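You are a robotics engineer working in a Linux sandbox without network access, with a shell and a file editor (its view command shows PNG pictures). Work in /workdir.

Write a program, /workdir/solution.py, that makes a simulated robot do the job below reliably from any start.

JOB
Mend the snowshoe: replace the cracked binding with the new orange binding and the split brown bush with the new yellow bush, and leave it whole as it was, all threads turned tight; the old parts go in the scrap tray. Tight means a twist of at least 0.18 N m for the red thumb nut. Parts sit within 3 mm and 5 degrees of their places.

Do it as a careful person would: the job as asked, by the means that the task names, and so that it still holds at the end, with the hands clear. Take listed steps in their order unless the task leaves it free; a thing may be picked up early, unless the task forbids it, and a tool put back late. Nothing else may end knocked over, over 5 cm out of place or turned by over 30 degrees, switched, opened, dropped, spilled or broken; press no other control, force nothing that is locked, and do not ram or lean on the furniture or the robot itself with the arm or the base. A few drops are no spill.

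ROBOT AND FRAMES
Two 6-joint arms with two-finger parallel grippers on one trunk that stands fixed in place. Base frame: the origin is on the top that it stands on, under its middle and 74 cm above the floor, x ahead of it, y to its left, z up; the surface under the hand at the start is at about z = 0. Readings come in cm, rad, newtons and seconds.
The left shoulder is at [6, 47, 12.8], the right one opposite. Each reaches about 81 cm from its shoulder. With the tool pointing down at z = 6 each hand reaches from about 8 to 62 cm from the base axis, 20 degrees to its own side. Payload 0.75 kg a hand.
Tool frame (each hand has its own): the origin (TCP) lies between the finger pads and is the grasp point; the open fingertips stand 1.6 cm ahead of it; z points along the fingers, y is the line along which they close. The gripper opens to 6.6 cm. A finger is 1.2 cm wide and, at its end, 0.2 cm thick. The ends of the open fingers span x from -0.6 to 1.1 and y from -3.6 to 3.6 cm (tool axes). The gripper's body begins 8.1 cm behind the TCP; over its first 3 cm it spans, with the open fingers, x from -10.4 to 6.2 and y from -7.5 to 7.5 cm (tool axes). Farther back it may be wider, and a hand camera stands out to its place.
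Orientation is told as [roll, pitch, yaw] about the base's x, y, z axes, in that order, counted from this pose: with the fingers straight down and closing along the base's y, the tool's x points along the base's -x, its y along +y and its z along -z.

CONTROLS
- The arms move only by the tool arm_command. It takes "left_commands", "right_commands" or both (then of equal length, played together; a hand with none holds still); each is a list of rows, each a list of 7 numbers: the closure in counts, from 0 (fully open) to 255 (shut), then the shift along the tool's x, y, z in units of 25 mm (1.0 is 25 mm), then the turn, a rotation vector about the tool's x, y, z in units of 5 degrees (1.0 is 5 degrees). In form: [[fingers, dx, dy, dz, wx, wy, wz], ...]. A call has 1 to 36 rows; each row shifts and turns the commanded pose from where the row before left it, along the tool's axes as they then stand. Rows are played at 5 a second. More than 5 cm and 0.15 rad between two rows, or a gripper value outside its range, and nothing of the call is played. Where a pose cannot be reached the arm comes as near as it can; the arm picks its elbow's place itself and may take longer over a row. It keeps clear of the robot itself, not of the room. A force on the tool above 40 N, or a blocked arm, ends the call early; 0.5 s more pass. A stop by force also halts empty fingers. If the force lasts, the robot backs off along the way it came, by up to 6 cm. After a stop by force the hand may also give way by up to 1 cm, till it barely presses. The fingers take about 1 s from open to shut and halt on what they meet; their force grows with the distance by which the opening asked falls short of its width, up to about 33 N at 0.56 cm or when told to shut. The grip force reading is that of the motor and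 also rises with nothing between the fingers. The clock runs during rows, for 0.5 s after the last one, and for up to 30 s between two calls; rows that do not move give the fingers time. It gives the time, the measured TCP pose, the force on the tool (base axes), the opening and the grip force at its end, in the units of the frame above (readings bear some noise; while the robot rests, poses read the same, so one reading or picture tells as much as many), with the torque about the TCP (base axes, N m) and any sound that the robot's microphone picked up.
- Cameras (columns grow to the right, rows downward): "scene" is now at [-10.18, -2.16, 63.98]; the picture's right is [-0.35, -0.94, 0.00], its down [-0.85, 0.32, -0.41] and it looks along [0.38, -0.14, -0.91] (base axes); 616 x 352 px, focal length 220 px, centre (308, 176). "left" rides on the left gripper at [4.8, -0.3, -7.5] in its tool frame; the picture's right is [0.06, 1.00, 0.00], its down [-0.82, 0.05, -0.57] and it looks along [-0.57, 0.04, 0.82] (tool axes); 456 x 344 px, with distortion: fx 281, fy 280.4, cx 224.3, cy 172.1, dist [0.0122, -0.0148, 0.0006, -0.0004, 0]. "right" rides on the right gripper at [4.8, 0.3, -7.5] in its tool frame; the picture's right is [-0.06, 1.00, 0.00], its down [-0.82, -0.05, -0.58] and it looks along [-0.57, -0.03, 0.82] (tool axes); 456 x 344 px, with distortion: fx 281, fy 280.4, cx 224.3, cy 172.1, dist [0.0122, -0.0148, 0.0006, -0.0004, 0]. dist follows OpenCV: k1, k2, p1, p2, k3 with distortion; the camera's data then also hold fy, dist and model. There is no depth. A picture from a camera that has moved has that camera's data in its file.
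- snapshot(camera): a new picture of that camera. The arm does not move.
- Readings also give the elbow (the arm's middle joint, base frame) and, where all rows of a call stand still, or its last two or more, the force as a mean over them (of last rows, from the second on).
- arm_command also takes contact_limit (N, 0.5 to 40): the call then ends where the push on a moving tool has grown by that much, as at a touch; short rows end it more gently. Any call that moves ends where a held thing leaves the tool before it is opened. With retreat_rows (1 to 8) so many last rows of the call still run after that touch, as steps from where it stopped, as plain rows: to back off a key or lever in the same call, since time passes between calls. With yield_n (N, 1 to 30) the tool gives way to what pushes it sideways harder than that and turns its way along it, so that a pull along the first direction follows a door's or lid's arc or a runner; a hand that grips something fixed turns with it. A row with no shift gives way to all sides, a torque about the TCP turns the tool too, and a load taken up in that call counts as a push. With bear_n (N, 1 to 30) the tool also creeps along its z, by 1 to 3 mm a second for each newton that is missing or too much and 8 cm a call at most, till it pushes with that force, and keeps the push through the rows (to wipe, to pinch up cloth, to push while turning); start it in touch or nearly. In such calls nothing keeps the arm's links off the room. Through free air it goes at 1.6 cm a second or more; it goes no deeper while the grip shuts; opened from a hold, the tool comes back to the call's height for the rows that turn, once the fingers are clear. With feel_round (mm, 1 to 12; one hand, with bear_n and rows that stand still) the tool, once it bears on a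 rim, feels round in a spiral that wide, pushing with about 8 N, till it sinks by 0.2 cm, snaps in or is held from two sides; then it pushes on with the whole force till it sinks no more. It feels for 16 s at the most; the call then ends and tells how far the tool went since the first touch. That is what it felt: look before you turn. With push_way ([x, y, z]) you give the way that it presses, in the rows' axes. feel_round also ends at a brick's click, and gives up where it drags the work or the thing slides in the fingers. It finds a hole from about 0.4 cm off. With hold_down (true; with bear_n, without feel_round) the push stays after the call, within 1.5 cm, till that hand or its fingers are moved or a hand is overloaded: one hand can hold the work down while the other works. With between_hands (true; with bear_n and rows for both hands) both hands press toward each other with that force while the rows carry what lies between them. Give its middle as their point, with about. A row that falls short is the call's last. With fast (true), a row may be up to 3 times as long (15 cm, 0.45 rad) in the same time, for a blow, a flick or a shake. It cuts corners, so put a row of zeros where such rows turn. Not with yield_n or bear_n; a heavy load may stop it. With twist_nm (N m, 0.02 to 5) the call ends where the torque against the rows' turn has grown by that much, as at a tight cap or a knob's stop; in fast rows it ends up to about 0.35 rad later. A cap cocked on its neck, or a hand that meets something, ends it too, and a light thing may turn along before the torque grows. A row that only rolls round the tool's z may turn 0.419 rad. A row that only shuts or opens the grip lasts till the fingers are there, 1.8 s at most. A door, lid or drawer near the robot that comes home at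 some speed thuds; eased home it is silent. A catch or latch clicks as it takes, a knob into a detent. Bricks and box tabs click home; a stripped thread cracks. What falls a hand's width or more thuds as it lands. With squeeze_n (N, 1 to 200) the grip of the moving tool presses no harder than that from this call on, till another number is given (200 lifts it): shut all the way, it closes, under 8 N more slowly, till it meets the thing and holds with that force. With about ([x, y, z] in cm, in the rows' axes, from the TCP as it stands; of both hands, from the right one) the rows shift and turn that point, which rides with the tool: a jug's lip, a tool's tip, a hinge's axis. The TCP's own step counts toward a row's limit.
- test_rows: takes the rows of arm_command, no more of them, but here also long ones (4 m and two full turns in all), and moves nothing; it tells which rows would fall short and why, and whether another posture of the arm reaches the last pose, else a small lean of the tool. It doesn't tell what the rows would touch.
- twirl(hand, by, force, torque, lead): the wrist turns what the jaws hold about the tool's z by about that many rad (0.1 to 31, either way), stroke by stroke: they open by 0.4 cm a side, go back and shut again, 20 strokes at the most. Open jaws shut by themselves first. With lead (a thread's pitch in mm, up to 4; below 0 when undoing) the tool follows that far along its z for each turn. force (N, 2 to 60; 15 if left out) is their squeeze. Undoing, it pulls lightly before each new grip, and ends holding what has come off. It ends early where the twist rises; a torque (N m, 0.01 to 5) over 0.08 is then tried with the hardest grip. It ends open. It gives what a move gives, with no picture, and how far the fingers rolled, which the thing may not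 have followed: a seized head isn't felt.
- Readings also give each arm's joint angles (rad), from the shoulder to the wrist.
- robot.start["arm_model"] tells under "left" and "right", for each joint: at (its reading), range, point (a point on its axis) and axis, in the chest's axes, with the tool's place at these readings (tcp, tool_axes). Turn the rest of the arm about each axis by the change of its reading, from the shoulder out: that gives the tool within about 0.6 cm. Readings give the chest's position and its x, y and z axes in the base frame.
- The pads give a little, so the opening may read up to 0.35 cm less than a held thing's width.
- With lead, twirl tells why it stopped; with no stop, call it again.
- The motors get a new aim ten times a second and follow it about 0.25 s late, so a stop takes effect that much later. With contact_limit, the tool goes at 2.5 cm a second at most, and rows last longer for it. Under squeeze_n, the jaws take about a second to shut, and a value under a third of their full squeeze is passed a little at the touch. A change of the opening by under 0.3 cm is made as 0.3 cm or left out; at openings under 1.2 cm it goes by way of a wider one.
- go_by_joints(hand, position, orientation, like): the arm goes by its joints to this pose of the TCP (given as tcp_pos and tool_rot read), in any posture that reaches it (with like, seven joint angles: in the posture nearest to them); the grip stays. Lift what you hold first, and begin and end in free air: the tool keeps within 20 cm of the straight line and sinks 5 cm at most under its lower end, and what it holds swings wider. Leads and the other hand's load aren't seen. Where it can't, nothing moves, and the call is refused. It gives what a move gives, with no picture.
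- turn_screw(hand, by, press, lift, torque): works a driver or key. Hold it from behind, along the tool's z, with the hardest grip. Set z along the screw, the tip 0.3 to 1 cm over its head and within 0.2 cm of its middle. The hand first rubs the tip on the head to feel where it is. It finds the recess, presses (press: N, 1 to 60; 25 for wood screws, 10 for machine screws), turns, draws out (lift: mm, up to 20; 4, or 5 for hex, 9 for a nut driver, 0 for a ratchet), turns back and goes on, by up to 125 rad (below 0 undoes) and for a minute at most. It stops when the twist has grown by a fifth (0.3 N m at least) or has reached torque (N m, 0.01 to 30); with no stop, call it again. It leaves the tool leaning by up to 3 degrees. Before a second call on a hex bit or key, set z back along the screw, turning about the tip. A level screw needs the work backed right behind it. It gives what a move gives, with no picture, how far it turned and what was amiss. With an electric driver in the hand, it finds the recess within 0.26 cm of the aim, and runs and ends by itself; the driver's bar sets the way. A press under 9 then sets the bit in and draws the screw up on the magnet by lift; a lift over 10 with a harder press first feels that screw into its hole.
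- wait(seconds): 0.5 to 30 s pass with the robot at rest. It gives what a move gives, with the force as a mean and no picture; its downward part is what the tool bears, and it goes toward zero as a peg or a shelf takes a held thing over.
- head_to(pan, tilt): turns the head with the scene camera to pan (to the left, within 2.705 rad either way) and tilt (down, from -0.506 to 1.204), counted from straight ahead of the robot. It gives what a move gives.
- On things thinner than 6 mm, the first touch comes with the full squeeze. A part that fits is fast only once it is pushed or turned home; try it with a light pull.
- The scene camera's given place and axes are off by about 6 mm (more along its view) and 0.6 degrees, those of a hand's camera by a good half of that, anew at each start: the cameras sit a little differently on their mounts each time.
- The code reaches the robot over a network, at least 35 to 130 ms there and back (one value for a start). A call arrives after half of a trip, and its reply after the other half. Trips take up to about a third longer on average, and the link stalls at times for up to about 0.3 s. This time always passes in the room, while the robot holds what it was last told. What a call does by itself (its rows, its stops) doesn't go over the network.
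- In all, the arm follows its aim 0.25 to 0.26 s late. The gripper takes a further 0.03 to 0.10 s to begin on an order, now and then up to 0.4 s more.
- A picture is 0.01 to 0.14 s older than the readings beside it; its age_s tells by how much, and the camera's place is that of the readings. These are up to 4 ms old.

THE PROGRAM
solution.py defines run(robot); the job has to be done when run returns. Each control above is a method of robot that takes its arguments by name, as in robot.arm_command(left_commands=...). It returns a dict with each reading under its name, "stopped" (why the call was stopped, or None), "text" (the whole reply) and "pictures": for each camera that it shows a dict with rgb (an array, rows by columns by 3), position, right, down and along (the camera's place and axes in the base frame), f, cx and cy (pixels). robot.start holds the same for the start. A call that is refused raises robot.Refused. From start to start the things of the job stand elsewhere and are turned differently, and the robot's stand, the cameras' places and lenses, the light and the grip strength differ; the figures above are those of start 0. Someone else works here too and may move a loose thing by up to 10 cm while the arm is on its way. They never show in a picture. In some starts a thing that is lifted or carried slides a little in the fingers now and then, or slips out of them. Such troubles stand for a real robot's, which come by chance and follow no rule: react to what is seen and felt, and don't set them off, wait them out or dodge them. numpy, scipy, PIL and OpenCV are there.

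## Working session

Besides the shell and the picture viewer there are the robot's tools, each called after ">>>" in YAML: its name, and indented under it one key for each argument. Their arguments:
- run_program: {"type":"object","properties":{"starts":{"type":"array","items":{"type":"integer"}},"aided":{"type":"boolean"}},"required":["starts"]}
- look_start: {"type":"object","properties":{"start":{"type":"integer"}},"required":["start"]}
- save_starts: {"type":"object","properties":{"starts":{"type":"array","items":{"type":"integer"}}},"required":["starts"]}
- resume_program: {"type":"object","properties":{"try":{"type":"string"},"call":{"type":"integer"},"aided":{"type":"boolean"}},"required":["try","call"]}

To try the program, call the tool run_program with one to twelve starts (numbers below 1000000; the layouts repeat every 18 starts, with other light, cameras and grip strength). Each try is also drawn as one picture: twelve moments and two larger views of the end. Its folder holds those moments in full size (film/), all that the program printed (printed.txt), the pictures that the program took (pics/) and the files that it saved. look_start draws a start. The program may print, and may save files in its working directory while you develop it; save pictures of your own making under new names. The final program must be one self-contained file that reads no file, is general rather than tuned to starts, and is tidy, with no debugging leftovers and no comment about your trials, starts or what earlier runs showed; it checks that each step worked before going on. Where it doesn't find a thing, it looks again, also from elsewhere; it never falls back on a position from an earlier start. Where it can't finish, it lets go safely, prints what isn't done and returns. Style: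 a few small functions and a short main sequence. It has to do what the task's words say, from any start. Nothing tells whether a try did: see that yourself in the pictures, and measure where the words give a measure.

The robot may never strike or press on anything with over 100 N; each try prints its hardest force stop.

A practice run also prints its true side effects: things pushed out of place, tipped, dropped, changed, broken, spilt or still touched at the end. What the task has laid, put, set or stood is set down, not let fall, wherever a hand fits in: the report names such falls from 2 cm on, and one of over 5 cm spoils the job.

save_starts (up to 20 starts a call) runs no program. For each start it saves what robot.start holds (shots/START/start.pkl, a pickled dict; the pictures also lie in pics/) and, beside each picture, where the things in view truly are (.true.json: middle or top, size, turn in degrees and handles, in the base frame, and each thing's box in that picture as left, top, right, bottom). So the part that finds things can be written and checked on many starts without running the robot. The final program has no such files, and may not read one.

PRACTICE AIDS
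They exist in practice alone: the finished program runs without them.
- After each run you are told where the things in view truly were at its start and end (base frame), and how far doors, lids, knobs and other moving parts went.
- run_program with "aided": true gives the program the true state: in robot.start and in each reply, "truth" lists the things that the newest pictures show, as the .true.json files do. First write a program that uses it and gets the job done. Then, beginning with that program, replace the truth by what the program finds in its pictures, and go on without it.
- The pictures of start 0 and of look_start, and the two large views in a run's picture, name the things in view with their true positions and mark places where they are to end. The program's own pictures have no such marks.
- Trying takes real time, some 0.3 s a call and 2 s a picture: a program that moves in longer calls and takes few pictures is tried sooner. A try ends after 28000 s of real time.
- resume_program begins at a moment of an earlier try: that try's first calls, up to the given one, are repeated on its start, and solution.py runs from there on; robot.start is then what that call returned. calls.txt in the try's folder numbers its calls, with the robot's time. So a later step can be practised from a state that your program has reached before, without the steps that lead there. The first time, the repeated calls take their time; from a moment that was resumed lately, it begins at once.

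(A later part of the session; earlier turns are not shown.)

```bash
cd /workdir && ls && wc -l core.py vision.py job.py && cat build.py && cat solution.py | head -30
```

```text
__pycache__
a.png
a1.py
a2.py
a3.py
a4.py
a5.py
a6.py
an.py
an20.py
an21.py
audit.py
bias.py
bj.py
bj2.py
bo.py
bu.py
bu2.py
build.py
by.py
cal17.pkl
cal_geo.pkl
cast.py
checktest.py
closetest.py
core.py
core_v1.py
core_v2.py
core_v3.py
core_v4.py
core_v5.py
ct.py
cup.py
cup2.py
cup3.py
dev.py
devtools.py
e5.py
ed.py
events.py
exp.py
expo.py
f1.py
f2.py
f3.py
f4.py
f5.py
ft.py
g1.py
g2.py
g3.py
g4.py
geo.py
geo2.py
geo3.py
integ.py
job.py
job_v1.py
job_v2.py
job_v3.py
job_v4.py
job_v5.py
jolt.py
last.sh
lg.sh
lv.py
montage.py
mz.py
nh.py
oc.py
oc2.py
p1.py
p2.py
pics
plot.py
probe.py
raw.py
rep.py
rolls.py
runs
seat.py
shares.py
shoetest.py
shoetest2.py
shoetest3.py
shots
show.py
solution.py
solution_033.py
st.py
start0
stress.py
stub.sh
summ.py
sysid.py
t1.py
t10.py
t2.py
t3.py
t4.py
t5.py
t6.py
t7.py
t8.py
t9.py
tmp.png
tq.py
tq2.py
track.py
tw.py
v
vision.py
vision_v2.py
vision_v3.py
vision_v4.py
vision_v5.py
vt.py
  182 core.py
  277 vision.py
  669 job.py
 1128 total
"""Joins core, vision and job into the self-contained solution.py."""
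import re
HEAD='''"""Mends the snowshoe: nuts and bushes off, old parts into the scrap tray, new parts on, nuts tight.

Things are found by fitting their outlines to camera pictures. The same fits, on the snowshoe,
first tell where the hands truly are. The left hand pins the snowshoe and serves the tray; the
right hand does the fitting. Lengths are in cm and angles in rad.
"""
import contextlib
import itertools

import cv2
import numpy as np
from scipy.spatial.transform import Rotation as Rot
'''
parts=[re.sub(r'^(import|from) .*\n','',open(f).read(),flags=re.M).strip('\n') for f in('core.py','vision.py','job.py')]
open('solution.py','w').write(HEAD+'\n'+'\n\n\n'.join(parts)+'\n')
import sys; sys.path.insert(0,'/workdir')
import dev
def prepare(b,R):
    R.n=553
    for a in b.arms: a.aim=a.q.copy()
    b.mounted|=set(b.nuts)
    for n in b.nuts: n.pose=b.seat(n)
def run(robot): dev.go(robot,first=6,source='037_start222',prepare=prepare)
```

```bash
cd /workdir && cat job.py
```

```text
import contextlib
import itertools
from vision import *

# ---------------------------------------------------------------- moving about

HOVER = 11.                 # height of the TCP between places
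REACH = 56.                 # how far from its shoulder a hand works upright
BERTH = 17.                 # how far from its shoulder and from the head's post a hand stays when it looks
ROLL = 2.9                  # how far the wrist rolls either way
OPEN, AJAR, SHUT = 80, 115, 255
STUDS, STUD_TIP = (-5.8, 5.8), 4.7
THREAD = .58                # how far above its seat a nut rests on the start of its thread
PIN = .6                    # how far under the deck the hand aims that pins the snowshoe
PAD = .3                    # how far the middle of the finger pads lies beside the TCP
SKEW = .23                  # how far a bush is turned when it goes back on; square to the binding it is apt to jump
TIGHT = .38                 # N m at the wrist, of which its own friction takes a little
BODY = spread(mirrored([[8.3, -7.5], [8.3, 7.5]]), 1.)[0] + [2.1, 0]   # the gripper's body, from above


class Trouble(Exception):
    pass


class Missed(Trouble):
    """A step has not worked, but is worth another try."""


class Bench:
    def __init__(self, robot):
        def binding(name, colour):
            return Thing(name, [(part, colour) for part in (SOLE, HEEL_CUP, BUCKLE)], grip=(0, 5.2, 6), width=1.7)

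        def bush(name, colour):
            return Thing(name, ring(1.1, 0, 1.2, .35, colour), width=2.05, squeeze=10)
        self.robot = robot
        self.arms = self.left, self.right = Arm(robot, 'left'), Arm(robot, 'right')
        self.left.other, self.right.other = self.right, self.left
        self.shoe, self.tray = Thing('snowshoe', SHOE, grip=(0, 0, 2.6), width=2.75), Thing('scrap tray', TRAY)
        self.binding, self.cracked = binding('orange binding', 'orange'), binding('cracked binding', 'pale grey')
        self.new_bush, self.old_bush = bush('new bush', 'yellow'), bush('sound bush', 'yellow')
        self.split_bush = bush('split bush', 'brown')
        self.nuts = [Thing('nut', NUT, width=2.35) for _ in STUDS]
        self.things = [self.shoe, self.tray, self.binding, self.cracked, self.new_bush, self.old_bush, self.split_bush, *self.nuts]
        self.seats = {self.binding: (0, 0, 2), self.cracked: (0, 0, 2), **{nut: (x, 0, 3.7) for nut, x in zip(self.nuts, STUDS)}}
        self.mounted = {self.cracked, *self.nuts}
        self.moved, self.heights = np.zeros(6), {nut: [] for nut in self.nuts}

    def seat(self, part):
        return np.r_[self.shoe.at(*self.seats[part]), self.shoe.pose[3:]]


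def at(spot, z):
    return np.r_[spot[:2], z]


def raised(pose, by):
    return pose + [0, 0, by, 0, 0, 0]


def span(a, b):
    return np.linalg.norm(a[..., :2] - b[..., :2], axis=-1)


def azimuth(arm, spot):
    return np.arctan2(spot[1] - arm.shoulder[1], spot[0] - arm.shoulder[0])


def look(arm):
    return View(arm.robot.snapshot(camera=arm.side)['pictures'][arm.side], arm)


def fly(arm, pos, rot):
    """Rises clear of the bench and goes over to a place, staying clear."""
    height = max(HOVER, 7.5 + (arm.load.grip[2] if arm.load else 0))
    for _ in range(4):
        here, axes = arm.pose
        clear = here[2] > height - 1 or arm.move(at(here, height), axes, .7 if arm.load else 1.5)
        check_load(arm)
        if clear and arm.move(at(pos, max(pos[2], height)), rot):
            return check_load(arm)
    raise Missed(f'the {arm.side} hand is held up on its way')


def withdraw(arm):
    fly(arm, arm.shoulder + [28, 0, 12], facing(0))


def check_load(arm):
    """Keeps track of the held thing, and notices when it has slipped out."""
    thing = arm.load
    if thing:
        thing.pose = arm.load_pose()
        if arm.gap < thing.width - .7:
            thing.pose[2:5], arm.load = 0, None
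            raise Missed(f'the {thing.name} slipped out')


def room(bench, points, *but):
    """How far points are from everything that stands on the table."""
    free = np.ones((400, 400), np.uint8)
    for thing in bench.things:
        if thing not in but and thing.pose.any():
            plan = thing.plan @ turn(UP * thing.pose[5])[:2, :2].T + thing.pose[:2]
            cv2.fillConvexPoly(free, cv2.convexHull(np.int32(2 * plan + 200.5)), 0)
    cv2.circle(free, (200, 200), 10, 0, -1)
    cells = np.int32(2 * points + 200.5)
    return cv2.distanceTransform(free, cv2.DIST_L2, 5)[cells[..., 1], cells[..., 0]] / 2


def free_place(bench, thing, near, needs):
    """A place on the table near a spot, with room round the thing, where each (arm, point of it) is in reach."""
    yaw = bench.shoe.pose[5]
    axes = turn(UP * yaw)[:2, :2]
    spots = near[:2] + np.mgrid[-15:8:.5, -20:20:.5].reshape(2, -1).T
    score = np.minimum(room(bench, spots[:, None] + thing.plan[::4] @ axes.T, thing, *bench.mounted).min(1), 4)
    score -= .15 * span(spots, near)
    for arm, point in needs:
        stretch = span(spots + axes @ point[:2], arm.shoulder)
        score -= 99 * ((stretch < 22) | (stretch > REACH - 2))
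    if score.max() < -9:
        raise Trouble(f'there is no room for the {thing.name}')
    return np.r_[spots[score.argmax()], 0, 0, 0, yaw]


# ---------------------------------------------------------------- finding things

def survey(bench, *things):
    """Looks for things with the head's camera, both arms being out of the way."""
    for arm in bench.arms:
        withdraw(arm)
    bench.robot.head_to(pan=0, tilt=1.1)
    view = View(bench.robot.snapshot(camera='scene')['pictures']['scene'])
    for thing in things:
        x, y, reach, swing = {bench.shoe: (35, 0, 25, .5), bench.tray: (35, 25, 30, 1.6)}.get(thing, (33, -28, 35, np.pi))
        thing.pose = np.array([x, y, 0, 0, 0, 0.])
        sight(bench, thing, view, reach, swing)


def sight(bench, thing, view, reach, swing):
    """Moves the thing to where a view shows it, if it does; its look-alikes are left out."""
    for other in bench.things:
        if other is not thing and other.shape[0][1] == thing.shape[0][1] and other.round and other.pose.any():
            cv2.fillConvexPoly(view.free, np.int32(view.project(np.c_[circle(2), np.full(31, .6)], other.pose)), 0)
    before = thing.pose.copy()
    seen = search(thing, view, reach, swing * (not thing.round)) > (.6 if thing.round else .3)
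    if seen and view.arm and thing.round:
        on_something = thing.pose[2] > 1 or room(bench, thing.pose[:2], thing) < 1
        seen = fit(thing, [view], [1, 1, 1 if on_something else .2, 0, 0, 0]) > .2
    elif seen and view.arm:
        seen = fit_either_way(thing, view, [1, 1, .2, 0, 0, .1]) > .2
    if not seen:
        thing.pose = before
    return seen


def peer(bench, arm, thing, back, height, side=0., swing=1.):
    """Looks for a loose thing round its supposed place, from one viewpoint; gives the view if it shows there."""
    middle = thing.middle()
    yaw = azimuth(arm, middle) + side
    x, y = middle[:2] - min(span(middle, arm.shoulder) - BERTH, back) * np.array([np.cos(yaw), np.sin(yaw)])
    with contextlib.suppress(Missed):
        fly(arm, [max(x, BERTH - abs(y)), y, height], facing(yaw))
    if arm.closure:
        arm.jaws(0)
    view = look(arm)
    if thing.round and sight(bench, thing, view, 2.5, 0) or sight(bench, thing, view, 14, swing):
        return view


def sweep(bench, arm, thing):
    """Looks over all the table in a hand's reach, till the thing shows."""
    for radius, yaw in itertools.product((30, 50), np.array([1.2, .75, .3]) * -np.sign(arm.shoulder[1])):
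        thing.pose[:3] = at(arm.shoulder + radius * np.array([np.cos(yaw), np.sin(yaw), 0]), 0)
        if peer(bench, arm, thing, 14, 22, swing=np.pi):
            return


def find(bench, arm, thing):
    """Looks for a loose thing till two looks agree: where it was, with the head's camera, all over. Gives the last view."""
    if thing in bench.seats and span(thing.pose, bench.seat(thing)) < 2:
        thing.pose[2] = bench.seats[thing][2]
    for guess in (lambda: None, lambda: survey(bench, thing), lambda: sweep(bench, arm, thing)):
        guess()
        for viewpoint in ((7, 15), (7, 15), (10, 22, .7), (10, 22, -.7), (7, 15)):
            before = thing.middle()
            view = peer(bench, arm, thing, *viewpoint)
            if view and span(thing.middle(), before) < 2:
                return view
    raise Trouble(f'the {thing.name} is not to be found')


def follow_shoe(bench, view, least, reach=0):
    """Measures where the snowshoe is, if at least that share of its outline shows; tells whether it does."""
    probe = Thing(bench.shoe.name, SHOE, bench.shoe.pose)
    if reach:
        search(probe, view, reach, .04 * reach)
    if fit(probe, [view], [.5, .5, .03, 0, 0, .03 if reach else .01], 1.) < least:
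        return False
    bench.shoe.pose = probe.pose * [1, 1, 0, 1, 1, 1]
    for part in bench.mounted:
        part.pose = bench.seat(part)
    return True


def sight_shoe(bench, arm, farther=0.):
    """Looks at the snowshoe from beside its studs, till two looks agree; gives the last."""
    shoe = bench.shoe
    for back, height, reach in ((8, 13, 1), (8, 13, 12), (8, 13, 4), (10, 22, 14), (8, 13, 4)):
        fly(arm, shoe.at(-back - farther, 0, height), facing(shoe.pose[5]))
        if arm.closure:
            arm.jaws(0)
        view, before = look(arm), shoe.pose
        if follow_shoe(bench, view, .17, reach) and span(shoe.pose, before) < 1.5:
            return view
    raise Trouble('the snowshoe is not to be found')


def is_seated(bench, part):
    """Looks from the side whether a bush or a nut sits on its stud, and how far the work has moved the snowshoe."""
    if span(part.pose, bench.seat(part)) > 2:
        return False
    before, is_nut = bench.shoe.pose, part in bench.nuts
    view = sight_shoe(bench, bench.right, (STUDS[1] - bench.seats[part][0]) / 2)
    bench.moved += bench.shoe.pose - before
    seat = bench.seat(part)
    probe = Thing(part.name, NUT if is_nut else BUSH_WALL, raised(seat, THREAD / 2 * is_nut))
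    if fit(probe, [view], [.2, .2, .3 * is_nut, 0, 0, 0]) > .25 and span(probe.pose, seat) < .4:
        bench.mounted.add(part)
    else:
        bench.mounted.discard(part)
    return part in bench.mounted


def calibrate(bench):
    """Looks at the snowshoe from several sides with each hand, and learns where the hands truly are; tells if all agrees."""
    sights = {bench.right: [(-3, 0, 20, 0, 0), (0, 8, 15, -1.4, 0), (-10, -10, 15, .8, -.45), (0, -7, 14, 1.6, 0),
                            (8, 0, 14, 3.1, 0), (-2, 0, 11, 0, 0), (-8, 0, 12, .4, 0)],
              bench.left: [(-3, 20, 20, 0, 0), (0, 24, 13, -1.6, 0), (0, 14, 14, 1.5, 0), (5, 18, 14, -3.1, 0),
                           (0, 16, 17, -1.57, -.3), (-8, 16, 11, -.8, 0)]}
    shoe, start, seen = bench.shoe, bench.shoe.pose.copy(), []
    for arm, places in sights.items():
        others = len(seen)
        for *point, yaw, pitch in places:
            fly(arm, shoe.at(*point), facing(yaw, pitch))
            view, probe = look(arm), Thing(shoe.name, SHOE, shoe.pose)
            search(probe, view, *((3, .1) if len(seen) > others else (6, .2)))
            if fit(probe, [view], [1, 1, 2, .06, .06, .05]) > .04:
                seen.append((view, edges(probe, view, 2)))
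                scatter = adjust(bench.arms, shoe, start, seen)
        if len(seen) < others + 4 or scatter > 1:
            return False
        withdraw(arm)
    before = shoe.pose.copy()
    sight_shoe(bench, bench.right)
    return span(shoe.pose, before) < .5


# ---------------------------------------------------------------- handling parts

def grip_turn(bench, arm, thing):
    """The hand's turn on a thing: in the wrist's range, with room for its fingers, and its body clear of robot and wall."""
    turns = np.arange(12) * np.pi / 6 if thing.round else np.array([0, np.pi])
    yaws, spot = thing.pose[5] + turns, thing.at(*thing.grip)
    body, tips = (spot[:2] + part @ turn(np.outer(-yaws, UP))[:, :2, :2] for part in (BODY, np.array([[0, 3], [0, -3]])))
    rolls = azimuth(arm, spot) - yaws
    score = (.1 if thing.round else .6) * np.cos(turns) - 99 * (np.cos(rolls) < np.cos(ROLL - .1))
    score -= max(span(spot, arm.shoulder) - REACH - 2.5, 0) * abs(np.sin(rolls))
    score += np.minimum(span(body, arm.shoulder).min(1), 10) + np.minimum(span(body, 0 * UP).min(1), 6)
    if thing.round and thing not in bench.mounted:
        score += np.minimum(room(bench, tips, thing).min(1), 1.5) - .2 * np.maximum(body[..., 0].max(1), 50)
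    return turns[score.argmax()]


def grasp(bench, arm, thing):
    """Finds a part, comes down round it, looks at it from close by and shuts the jaws on it."""
    loose = thing not in {bench.shoe, *bench.mounted}
    if loose:
        find(bench, arm, thing)
    else:
        sight_shoe(bench, arm)
    twist = grip_turn(bench, arm, thing)
    if thing.round:
        thing.pose[5], twist = thing.pose[5] + twist, 0

    def hand(above):
        rot = placed(thing.pose)[0] @ facing(twist)
        return thing.at(*thing.grip) + above * UP - PAD * rot[:, 0], rot
    fly(arm, *hand(3))
    arm.jaws(OPEN)
    arm.move(*hand(1.5), 1.2)
    share = fit(thing, [look(arm)], [.5, .5, .5 if loose else .05, 0, 0, .05 * (not thing.round)], 1.)
    if share < (.25 if thing.round else .025 if thing is bench.shoe else .16):
        raise Missed(f'the {thing.name} is not under the hand')
    arm.settle(*hand(0), .5)
    arm.relax()
    arm.jaws(SHUT, thing.squeeze if loose else 200)
    if abs(arm.gap - thing.width) > .35:
        arm.jaws(OPEN)
        thing.pose[5] += np.pi / 2 * thing.round
        raise Missed(f'the jaws did not shut on the {thing.name}')
    arm.hold(thing)


def inspect(arm):
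    """Measures how the held part sits in the fingers, and gives that view."""
    check_load(arm)
    thing, view = arm.load, look(arm)
    if fit(thing, [view], [.2, .2, .15, .02, .02, .03 * (not thing.round)]) < (.3 if thing.round else .12):
        raise Missed(f'the {thing.name} sits askew in the fingers')
    arm.hold(thing)
    return view


def release(arm):
    arm.relax()
    arm.load = None
    arm.jaws(OPEN)


def set_down(arm, pose):
    """Lowers the held part till what is under it takes it over, and lets go."""
    thing = arm.load
    fly(arm, *arm.hand_for(pose))
    arm.move(*arm.hand_for(raised(pose, 1.2)), 1.2)
    check_load(arm)
    if thing.pose[2] > pose[2] + 2:
        raise Missed(f'something is in the way of the {thing.name}')
    for height in (-.4, -.8, -1.2):
        arm.move(*arm.hand_for(raised(pose, height)), .4, free=False)
        check_load(arm)
        if thing.pose[2] > pose[2] + height + .2:
            break
    release(arm)


def slip_on(bench, arm, rests):
    """Lowers the held part over its studs, till it rests that far above its seat, and lets go."""
    thing = arm.load
    wiggle = np.outer([.5, 1, .5, 0, -.5, -1, -.5, 0], [0, 0, 0, 0, 0, .28 if thing.round else .025])

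    def above_tip(nudge, height):
        seat = bench.seat(thing)
        return arm.hand_for(np.r_[seat[:2] + nudge, STUD_TIP + height, seat[3:]])
    fly(arm, *above_tip(0, 0))
    for nudge in [0, 0, *circle(.14, 5)]:
        arm.move(*above_tip(nudge, 1), 1)
        follow_shoe(bench, inspect(arm), .07)
        arm.settle(*above_tip(nudge, .3))
        arm.move(*above_tip(nudge, -.45 if thing.round else -.7), .2, free=False)
        arm.play(arm.aim + wiggle)
        inspect(arm)
        if max(thing.at(x, 0, 0)[2] for x in ([0] if thing.round else STUDS)) < STUD_TIP - .22:
            pose = raised(bench.seat(thing), rests)
            arm.move(*arm.hand_for(np.r_[thing.pose[:2], pose[2] - .25, pose[3:]]), .3, free=False)
            check_load(arm)
            if thing.pose[2] < pose[2] + .35:
                return release(arm)
    raise Missed(f'the {thing.name} does not go over the studs')


def persist(bench, arm, action):
    """Runs an action, and runs it again when a part was missed."""
    for tries_left in (3, 2, 1, 0):
        try:
            return action()
        except Missed as miss:
            if not tries_left:
                raise
            print(f'Trying again: {miss}.')
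            put_aside(bench, arm)
            arm.jaws(OPEN)


def put_aside(bench, arm):
    """Sets down what the hand holds, if anything, beside the snowshoe's toe."""
    if arm.load:
        set_down(arm, free_place(bench, arm.load, bench.shoe.at(-15, -10, 0), [(arm, arm.load.grip)]))


def take(bench, arm, thing):
    if thing in bench.nuts and is_seated(bench, thing):
        unscrew(bench, thing)
    else:
        grasp(bench, arm, thing)
    bench.mounted.discard(thing)


def shift(bench, arm, thing, pose):
    def action():
        take(bench, arm, thing)
        set_down(arm, pose)
    persist(bench, arm, action)


def park(bench, thing):
    def action():
        take(bench, bench.right, thing)
        put_aside(bench, bench.right)
    persist(bench, bench.right, action)


def scrap(bench, thing, place):
    """Lays a part in the tray. What the left hand cannot reach is first brought over by the right."""
    left, right, tray = bench.left, bench.right, bench.tray
    if span(thing.at(*thing.grip), left.shoulder) > REACH:
        shift(bench, right, thing, free_place(bench, thing, np.array([15, -2]), [(arm, thing.grip) for arm in bench.arms]))
    withdraw(right)
    covered = clutter(tray, find(bench, left, tray))
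    for _ in range(3):
        tray.pose[5] = (tray.pose[5] + np.pi / 2) % np.pi - np.pi / 2
        shift(bench, left, thing, np.r_[at(tray.at(*place, 0), .4), 0, 0, tray.pose[5] - np.pi / 2])
        arrived = clutter(tray, find(bench, left, tray)) > covered + 1.5
        if arrived and all(abs((thing.middle() - tray.pose[:3]) @ placed(tray.pose)[0])[:2] < (12, 8)):
            return withdraw(left)
    raise Trouble(f'the {thing.name} does not stay in the tray')


def mount(bench, thing):
    """Puts a part on its studs, and checks that it lies there."""
    arm, rests = bench.right, THREAD * (thing in bench.nuts)

    def action():
        pin_shoe(bench)
        take(bench, arm, thing)
        if arm.pose[1][2, 2] > -.997:
            raise Missed(f'the {thing.name} was only reached at a slant')
        slip_on(bench, arm, rests)
        fly(arm, arm.pose[0] + 5 * UP, arm.pose[1])
        seen = fit(thing, [look(arm)], [.3, .3, .3, 0, 0, .03]) > .17
        sight_shoe(bench, arm)
        if not seen or np.linalg.norm(thing.pose - raised(bench.seat(thing), rests)) > .65:
            raise Missed(f'the {thing.name} is not in its place')
    persist(bench, arm, action)
    bench.mounted.add(thing)


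def pin_shoe(bench):
    """Has the snowshoe in the right hand's reach and view, with the left hand pinning its heel; gives that view."""
    shoe, left, right = bench.shoe, bench.left, bench.right
    needs = [(right, np.array([STUDS[1], 0, 0])), (right, bench.binding.grip)]
    for _ in range(5):
        if any(span(shoe.at(*point), arm.shoulder) > REACH + 1 for arm, point in needs):
            drag_shoe(bench, free_place(bench, shoe, shoe.pose, needs))
        spot, rot = shoe.at(0, 22, 2.85), facing(shoe.pose[5] + np.pi / 2)
        if np.linalg.norm(left.pose[0] - spot) > 1.5:
            fly(left, spot, rot)
            left.jaws(OPEN)
            if left.move(spot + UP, rot, 1.2):
                left.move(spot - PIN * UP, rot, .4, free=False)
        view = sight_shoe(bench, right)
        if np.linalg.norm(left.pose[0] - shoe.at(0, 22, 2.85)) < 1.5:
            return view
    raise Trouble('the snowshoe does not stay under the left hand')


def drag_shoe(bench, pose):
    """The nearer hand slides the snowshoe by its binding, or else by its bare crossbar."""
    shoe = bench.shoe
    handle = next((part for part in (bench.cracked, bench.binding) if part in bench.mounted), shoe)
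    ends = shoe.at(*handle.grip) + np.outer([0, 1], (pose - shoe.pose)[:3])
    arm = min(bench.arms, key=lambda arm: span(ends, arm.shoulder).max())

    def action():
        grasp(bench, arm, handle)
        before = shoe.pose
        arm.move(*arm.hand_for(raised(pose, handle.pose[2])), .6, free=False)
        shoe.pose = arm.load_pose() * [1, 1, 0, 0, 0, 1]
        release(arm)
        sight_shoe(bench, arm)
        bench.moved += shoe.pose - before
        if span(shoe.pose, pose) > 1 or abs(shoe.pose[5] - pose[5]) > .1:
            raise Missed('the snowshoe has not come along')
    withdraw(arm.other)
    persist(bench, arm, action)
    withdraw(arm)


# ---------------------------------------------------------------- turning nuts

def over_nut(arm, nut, roll):
    """The hand's pose round a nut on its stud, with the wrist rolled to where a stroke begins."""
    return nut.at(0, 0, 1.65), facing(azimuth(arm, nut.pose) - roll)


def straddle(bench, nut, roll):
    arm = bench.right
    pin_shoe(bench)
    spot, rot = over_nut(arm, nut, roll)
    fly(arm, spot, rot)
    arm.jaws(OPEN)
    arm.move(spot + UP, rot, 1.2)
    arm.settle(spot, rot)


def nut_height(arm, nut, roll):
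    """Opens the jaws, rolls the wrist and sees how high the nut sits."""
    arm.relax()
    arm.jaws(AJAR)
    if abs(arm.aim[5] - roll) > .2:
        arm.roll(roll)
    if fit(nut, [look(arm)], [.2, .2, .2, 0, 0, 0]) < .3:
        raise Missed('the nut is not between the fingers')
    return nut.pose[2]


def grip_nut(arm, nut):
    spot, rot = over_nut(arm, nut, arm.q[5] + arm.offset[5])
    if not arm.is_at(spot):
        arm.settle(spot, rot)
    arm.relax()
    arm.jaws(SHUT)
    if abs(arm.gap - nut.width) > .35:
        raise Missed('the jaws did not shut on the nut')


def stroke(bench, to, pace=.41, **options):
    """Turns the held nut; tells whether the stroke ran to its end. A stop also slackens the hand that pins."""
    whole = bench.right.roll(to, pace, **options)
    if not whole:
        bench.left.press(PIN)
    if bench.right.gap < 1.8:
        raise Missed('the nut slipped from the fingers')
    return whole


def unscrew(bench, nut):
    """Turns a nut off its thread, and ends holding it."""
    arm, heights = bench.right, bench.heights[nut]
    straddle(bench, nut, ROLL)
    for _ in range(18):
        heights.append(nut_height(arm, nut, ROLL))
        grip_nut(arm, nut)
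        if stroke(bench, -ROLL) and len(heights) >= 8 and heights[-1] > heights[0] + THREAD - .08:
            nut.pose[5] = azimuth(arm, nut.pose) + ROLL
            return arm.hold(nut)
    raise Trouble('a nut does not come undone')


def twist_home(bench, nut):
    """Turns a nut that has come down in small steps, while it stays between the pads; tells whether it got tight."""
    arm, twists = bench.right, [0, 0]
    if arm.q[5] > ROLL - 1.1:
        nut_height(arm, nut, 0)
        grip_nut(arm, nut)
    for _ in range(15):
        stroke(bench, arm.aim[5] + .07, rest=3)
        twists.append(arm.reply[arm.side + '_ft_torque'][2])
        if np.mean(twists[-3:]) >= TIGHT:
            return True
        if arm.gap < nut.width - .15:
            break
    return False


def screw_on(bench, nut):
    arm = bench.right
    if not is_seated(bench, nut):
        mount(bench, nut)
    del bench.heights[nut][1:]
    straddle(bench, nut, -ROLL)
    for _ in range(16):
        high = nut_height(arm, nut, -ROLL) > bench.seat(nut)[2] + .3
        grip_nut(arm, nut)
        arm.press(.1)
        if not stroke(bench, ROLL, .41 if high else .2, twist_nm=.12) and twist_home(bench, nut):
            if nut_height(arm, nut, arm.aim[5]) > bench.seat(nut)[2] + .3:
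                raise Missed('the nut jams before it is down')
            return
    raise Trouble('a nut does not come tight')


def fasten(bench, bush, nut):
    """Tightens a nut on its bush; a bush that has left its seat is first put on anew."""
    def action():
        if not is_seated(bench, bush):
            print(f'The {bush.name} has left its seat.')
            if is_seated(bench, nut):
                park(bench, nut)
            mount(bench, bush)
        screw_on(bench, nut)
    persist(bench, bench.right, action)


# ---------------------------------------------------------------- the job

def get_bearings(bench):
    for _ in range(3):
        survey(bench, bench.shoe, bench.tray, bench.binding, bench.new_bush)
        if calibrate(bench):
            break
    else:
        raise Trouble('the hands do not see the snowshoe clearly')
    for thing in (bench.new_bush, bench.binding):
        find(bench, bench.right, thing)


def take_off_nuts(bench):
    for nut in bench.nuts:
        park(bench, nut)


def take_off_bushes(bench):
    view, shoe = pin_shoe(bench), bench.shoe
    tops = np.array([view.project(np.c_[circle(.75) + [x, 0], np.full(31, 3.7)], shoe.pose) for x in STUDS])
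    split, sound = (STUDS[i] for i in np.argsort(tint(sample(view.rgb, tops), 'yellow').mean(1)))
    for bush, x in ((bench.split_bush, split), (bench.new_bush, split), (bench.old_bush, sound)):
        bench.seats[bush] = (x, 0, 2.5)
    bench.mounted |= {bench.split_bush, bench.old_bush}
    park(bench, bench.old_bush)
    bench.old_bush.pose[5] += SKEW
    withdraw(bench.left)
    scrap(bench, bench.split_bush, (5.5, -6))


def scrap_cracked_binding(bench):
    scrap(bench, bench.cracked, (-3.5, 0))


def fit_new_binding(bench):
    mount(bench, bench.binding)


def fit_bushes(bench):
    for bush in (bench.new_bush, bench.old_bush):
        mount(bench, bush)


def fit_and_tighten_nuts(bench):
    undone = pairs = list(zip(sorted((bench.new_bush, bench.old_bush), key=bench.seats.get), bench.nuts))
    for _ in range(3):
        for bush, nut in undone:
            fasten(bench, bush, nut)
        undone = [(bush, nut) for bush, nut in pairs if not is_seated(bench, bush)]
        if not undone:
            return
    raise Trouble('a bush does not stay under its nut')


def put_shoe_back(bench):
    withdraw(bench.left)
    sight_shoe(bench, bench.right)
    if np.linalg.norm(bench.moved * [1, 1, 0, 0, 0, 12]) > 2.5:
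        drag_shoe(bench, bench.shoe.pose - bench.moved)


STEPS = [get_bearings, take_off_nuts, take_off_bushes, scrap_cracked_binding,
         fit_new_binding, fit_bushes, fit_and_tighten_nuts, put_shoe_back]


def clear_hands(bench):
    for arm in bench.arms:
        for action in (lambda: put_aside(bench, arm), lambda: arm.jaws(OPEN), lambda: withdraw(arm)):
            try:
                action()
            except (Trouble, bench.robot.Refused) as trouble:
                print(f'While clearing the hands: {trouble}.')


def run(robot):
    bench, steps = Bench(robot), list(STEPS)
    try:
        while steps:
            steps[0](bench)
            steps.pop(0)
        print('The snowshoe is mended.')
    except (Trouble, robot.Refused) as trouble:
        print(f'Stopped: {trouble}. Not done:', ', '.join(step.__name__.replace('_', ' ') for step in steps))
    clear_hands(bench)
```

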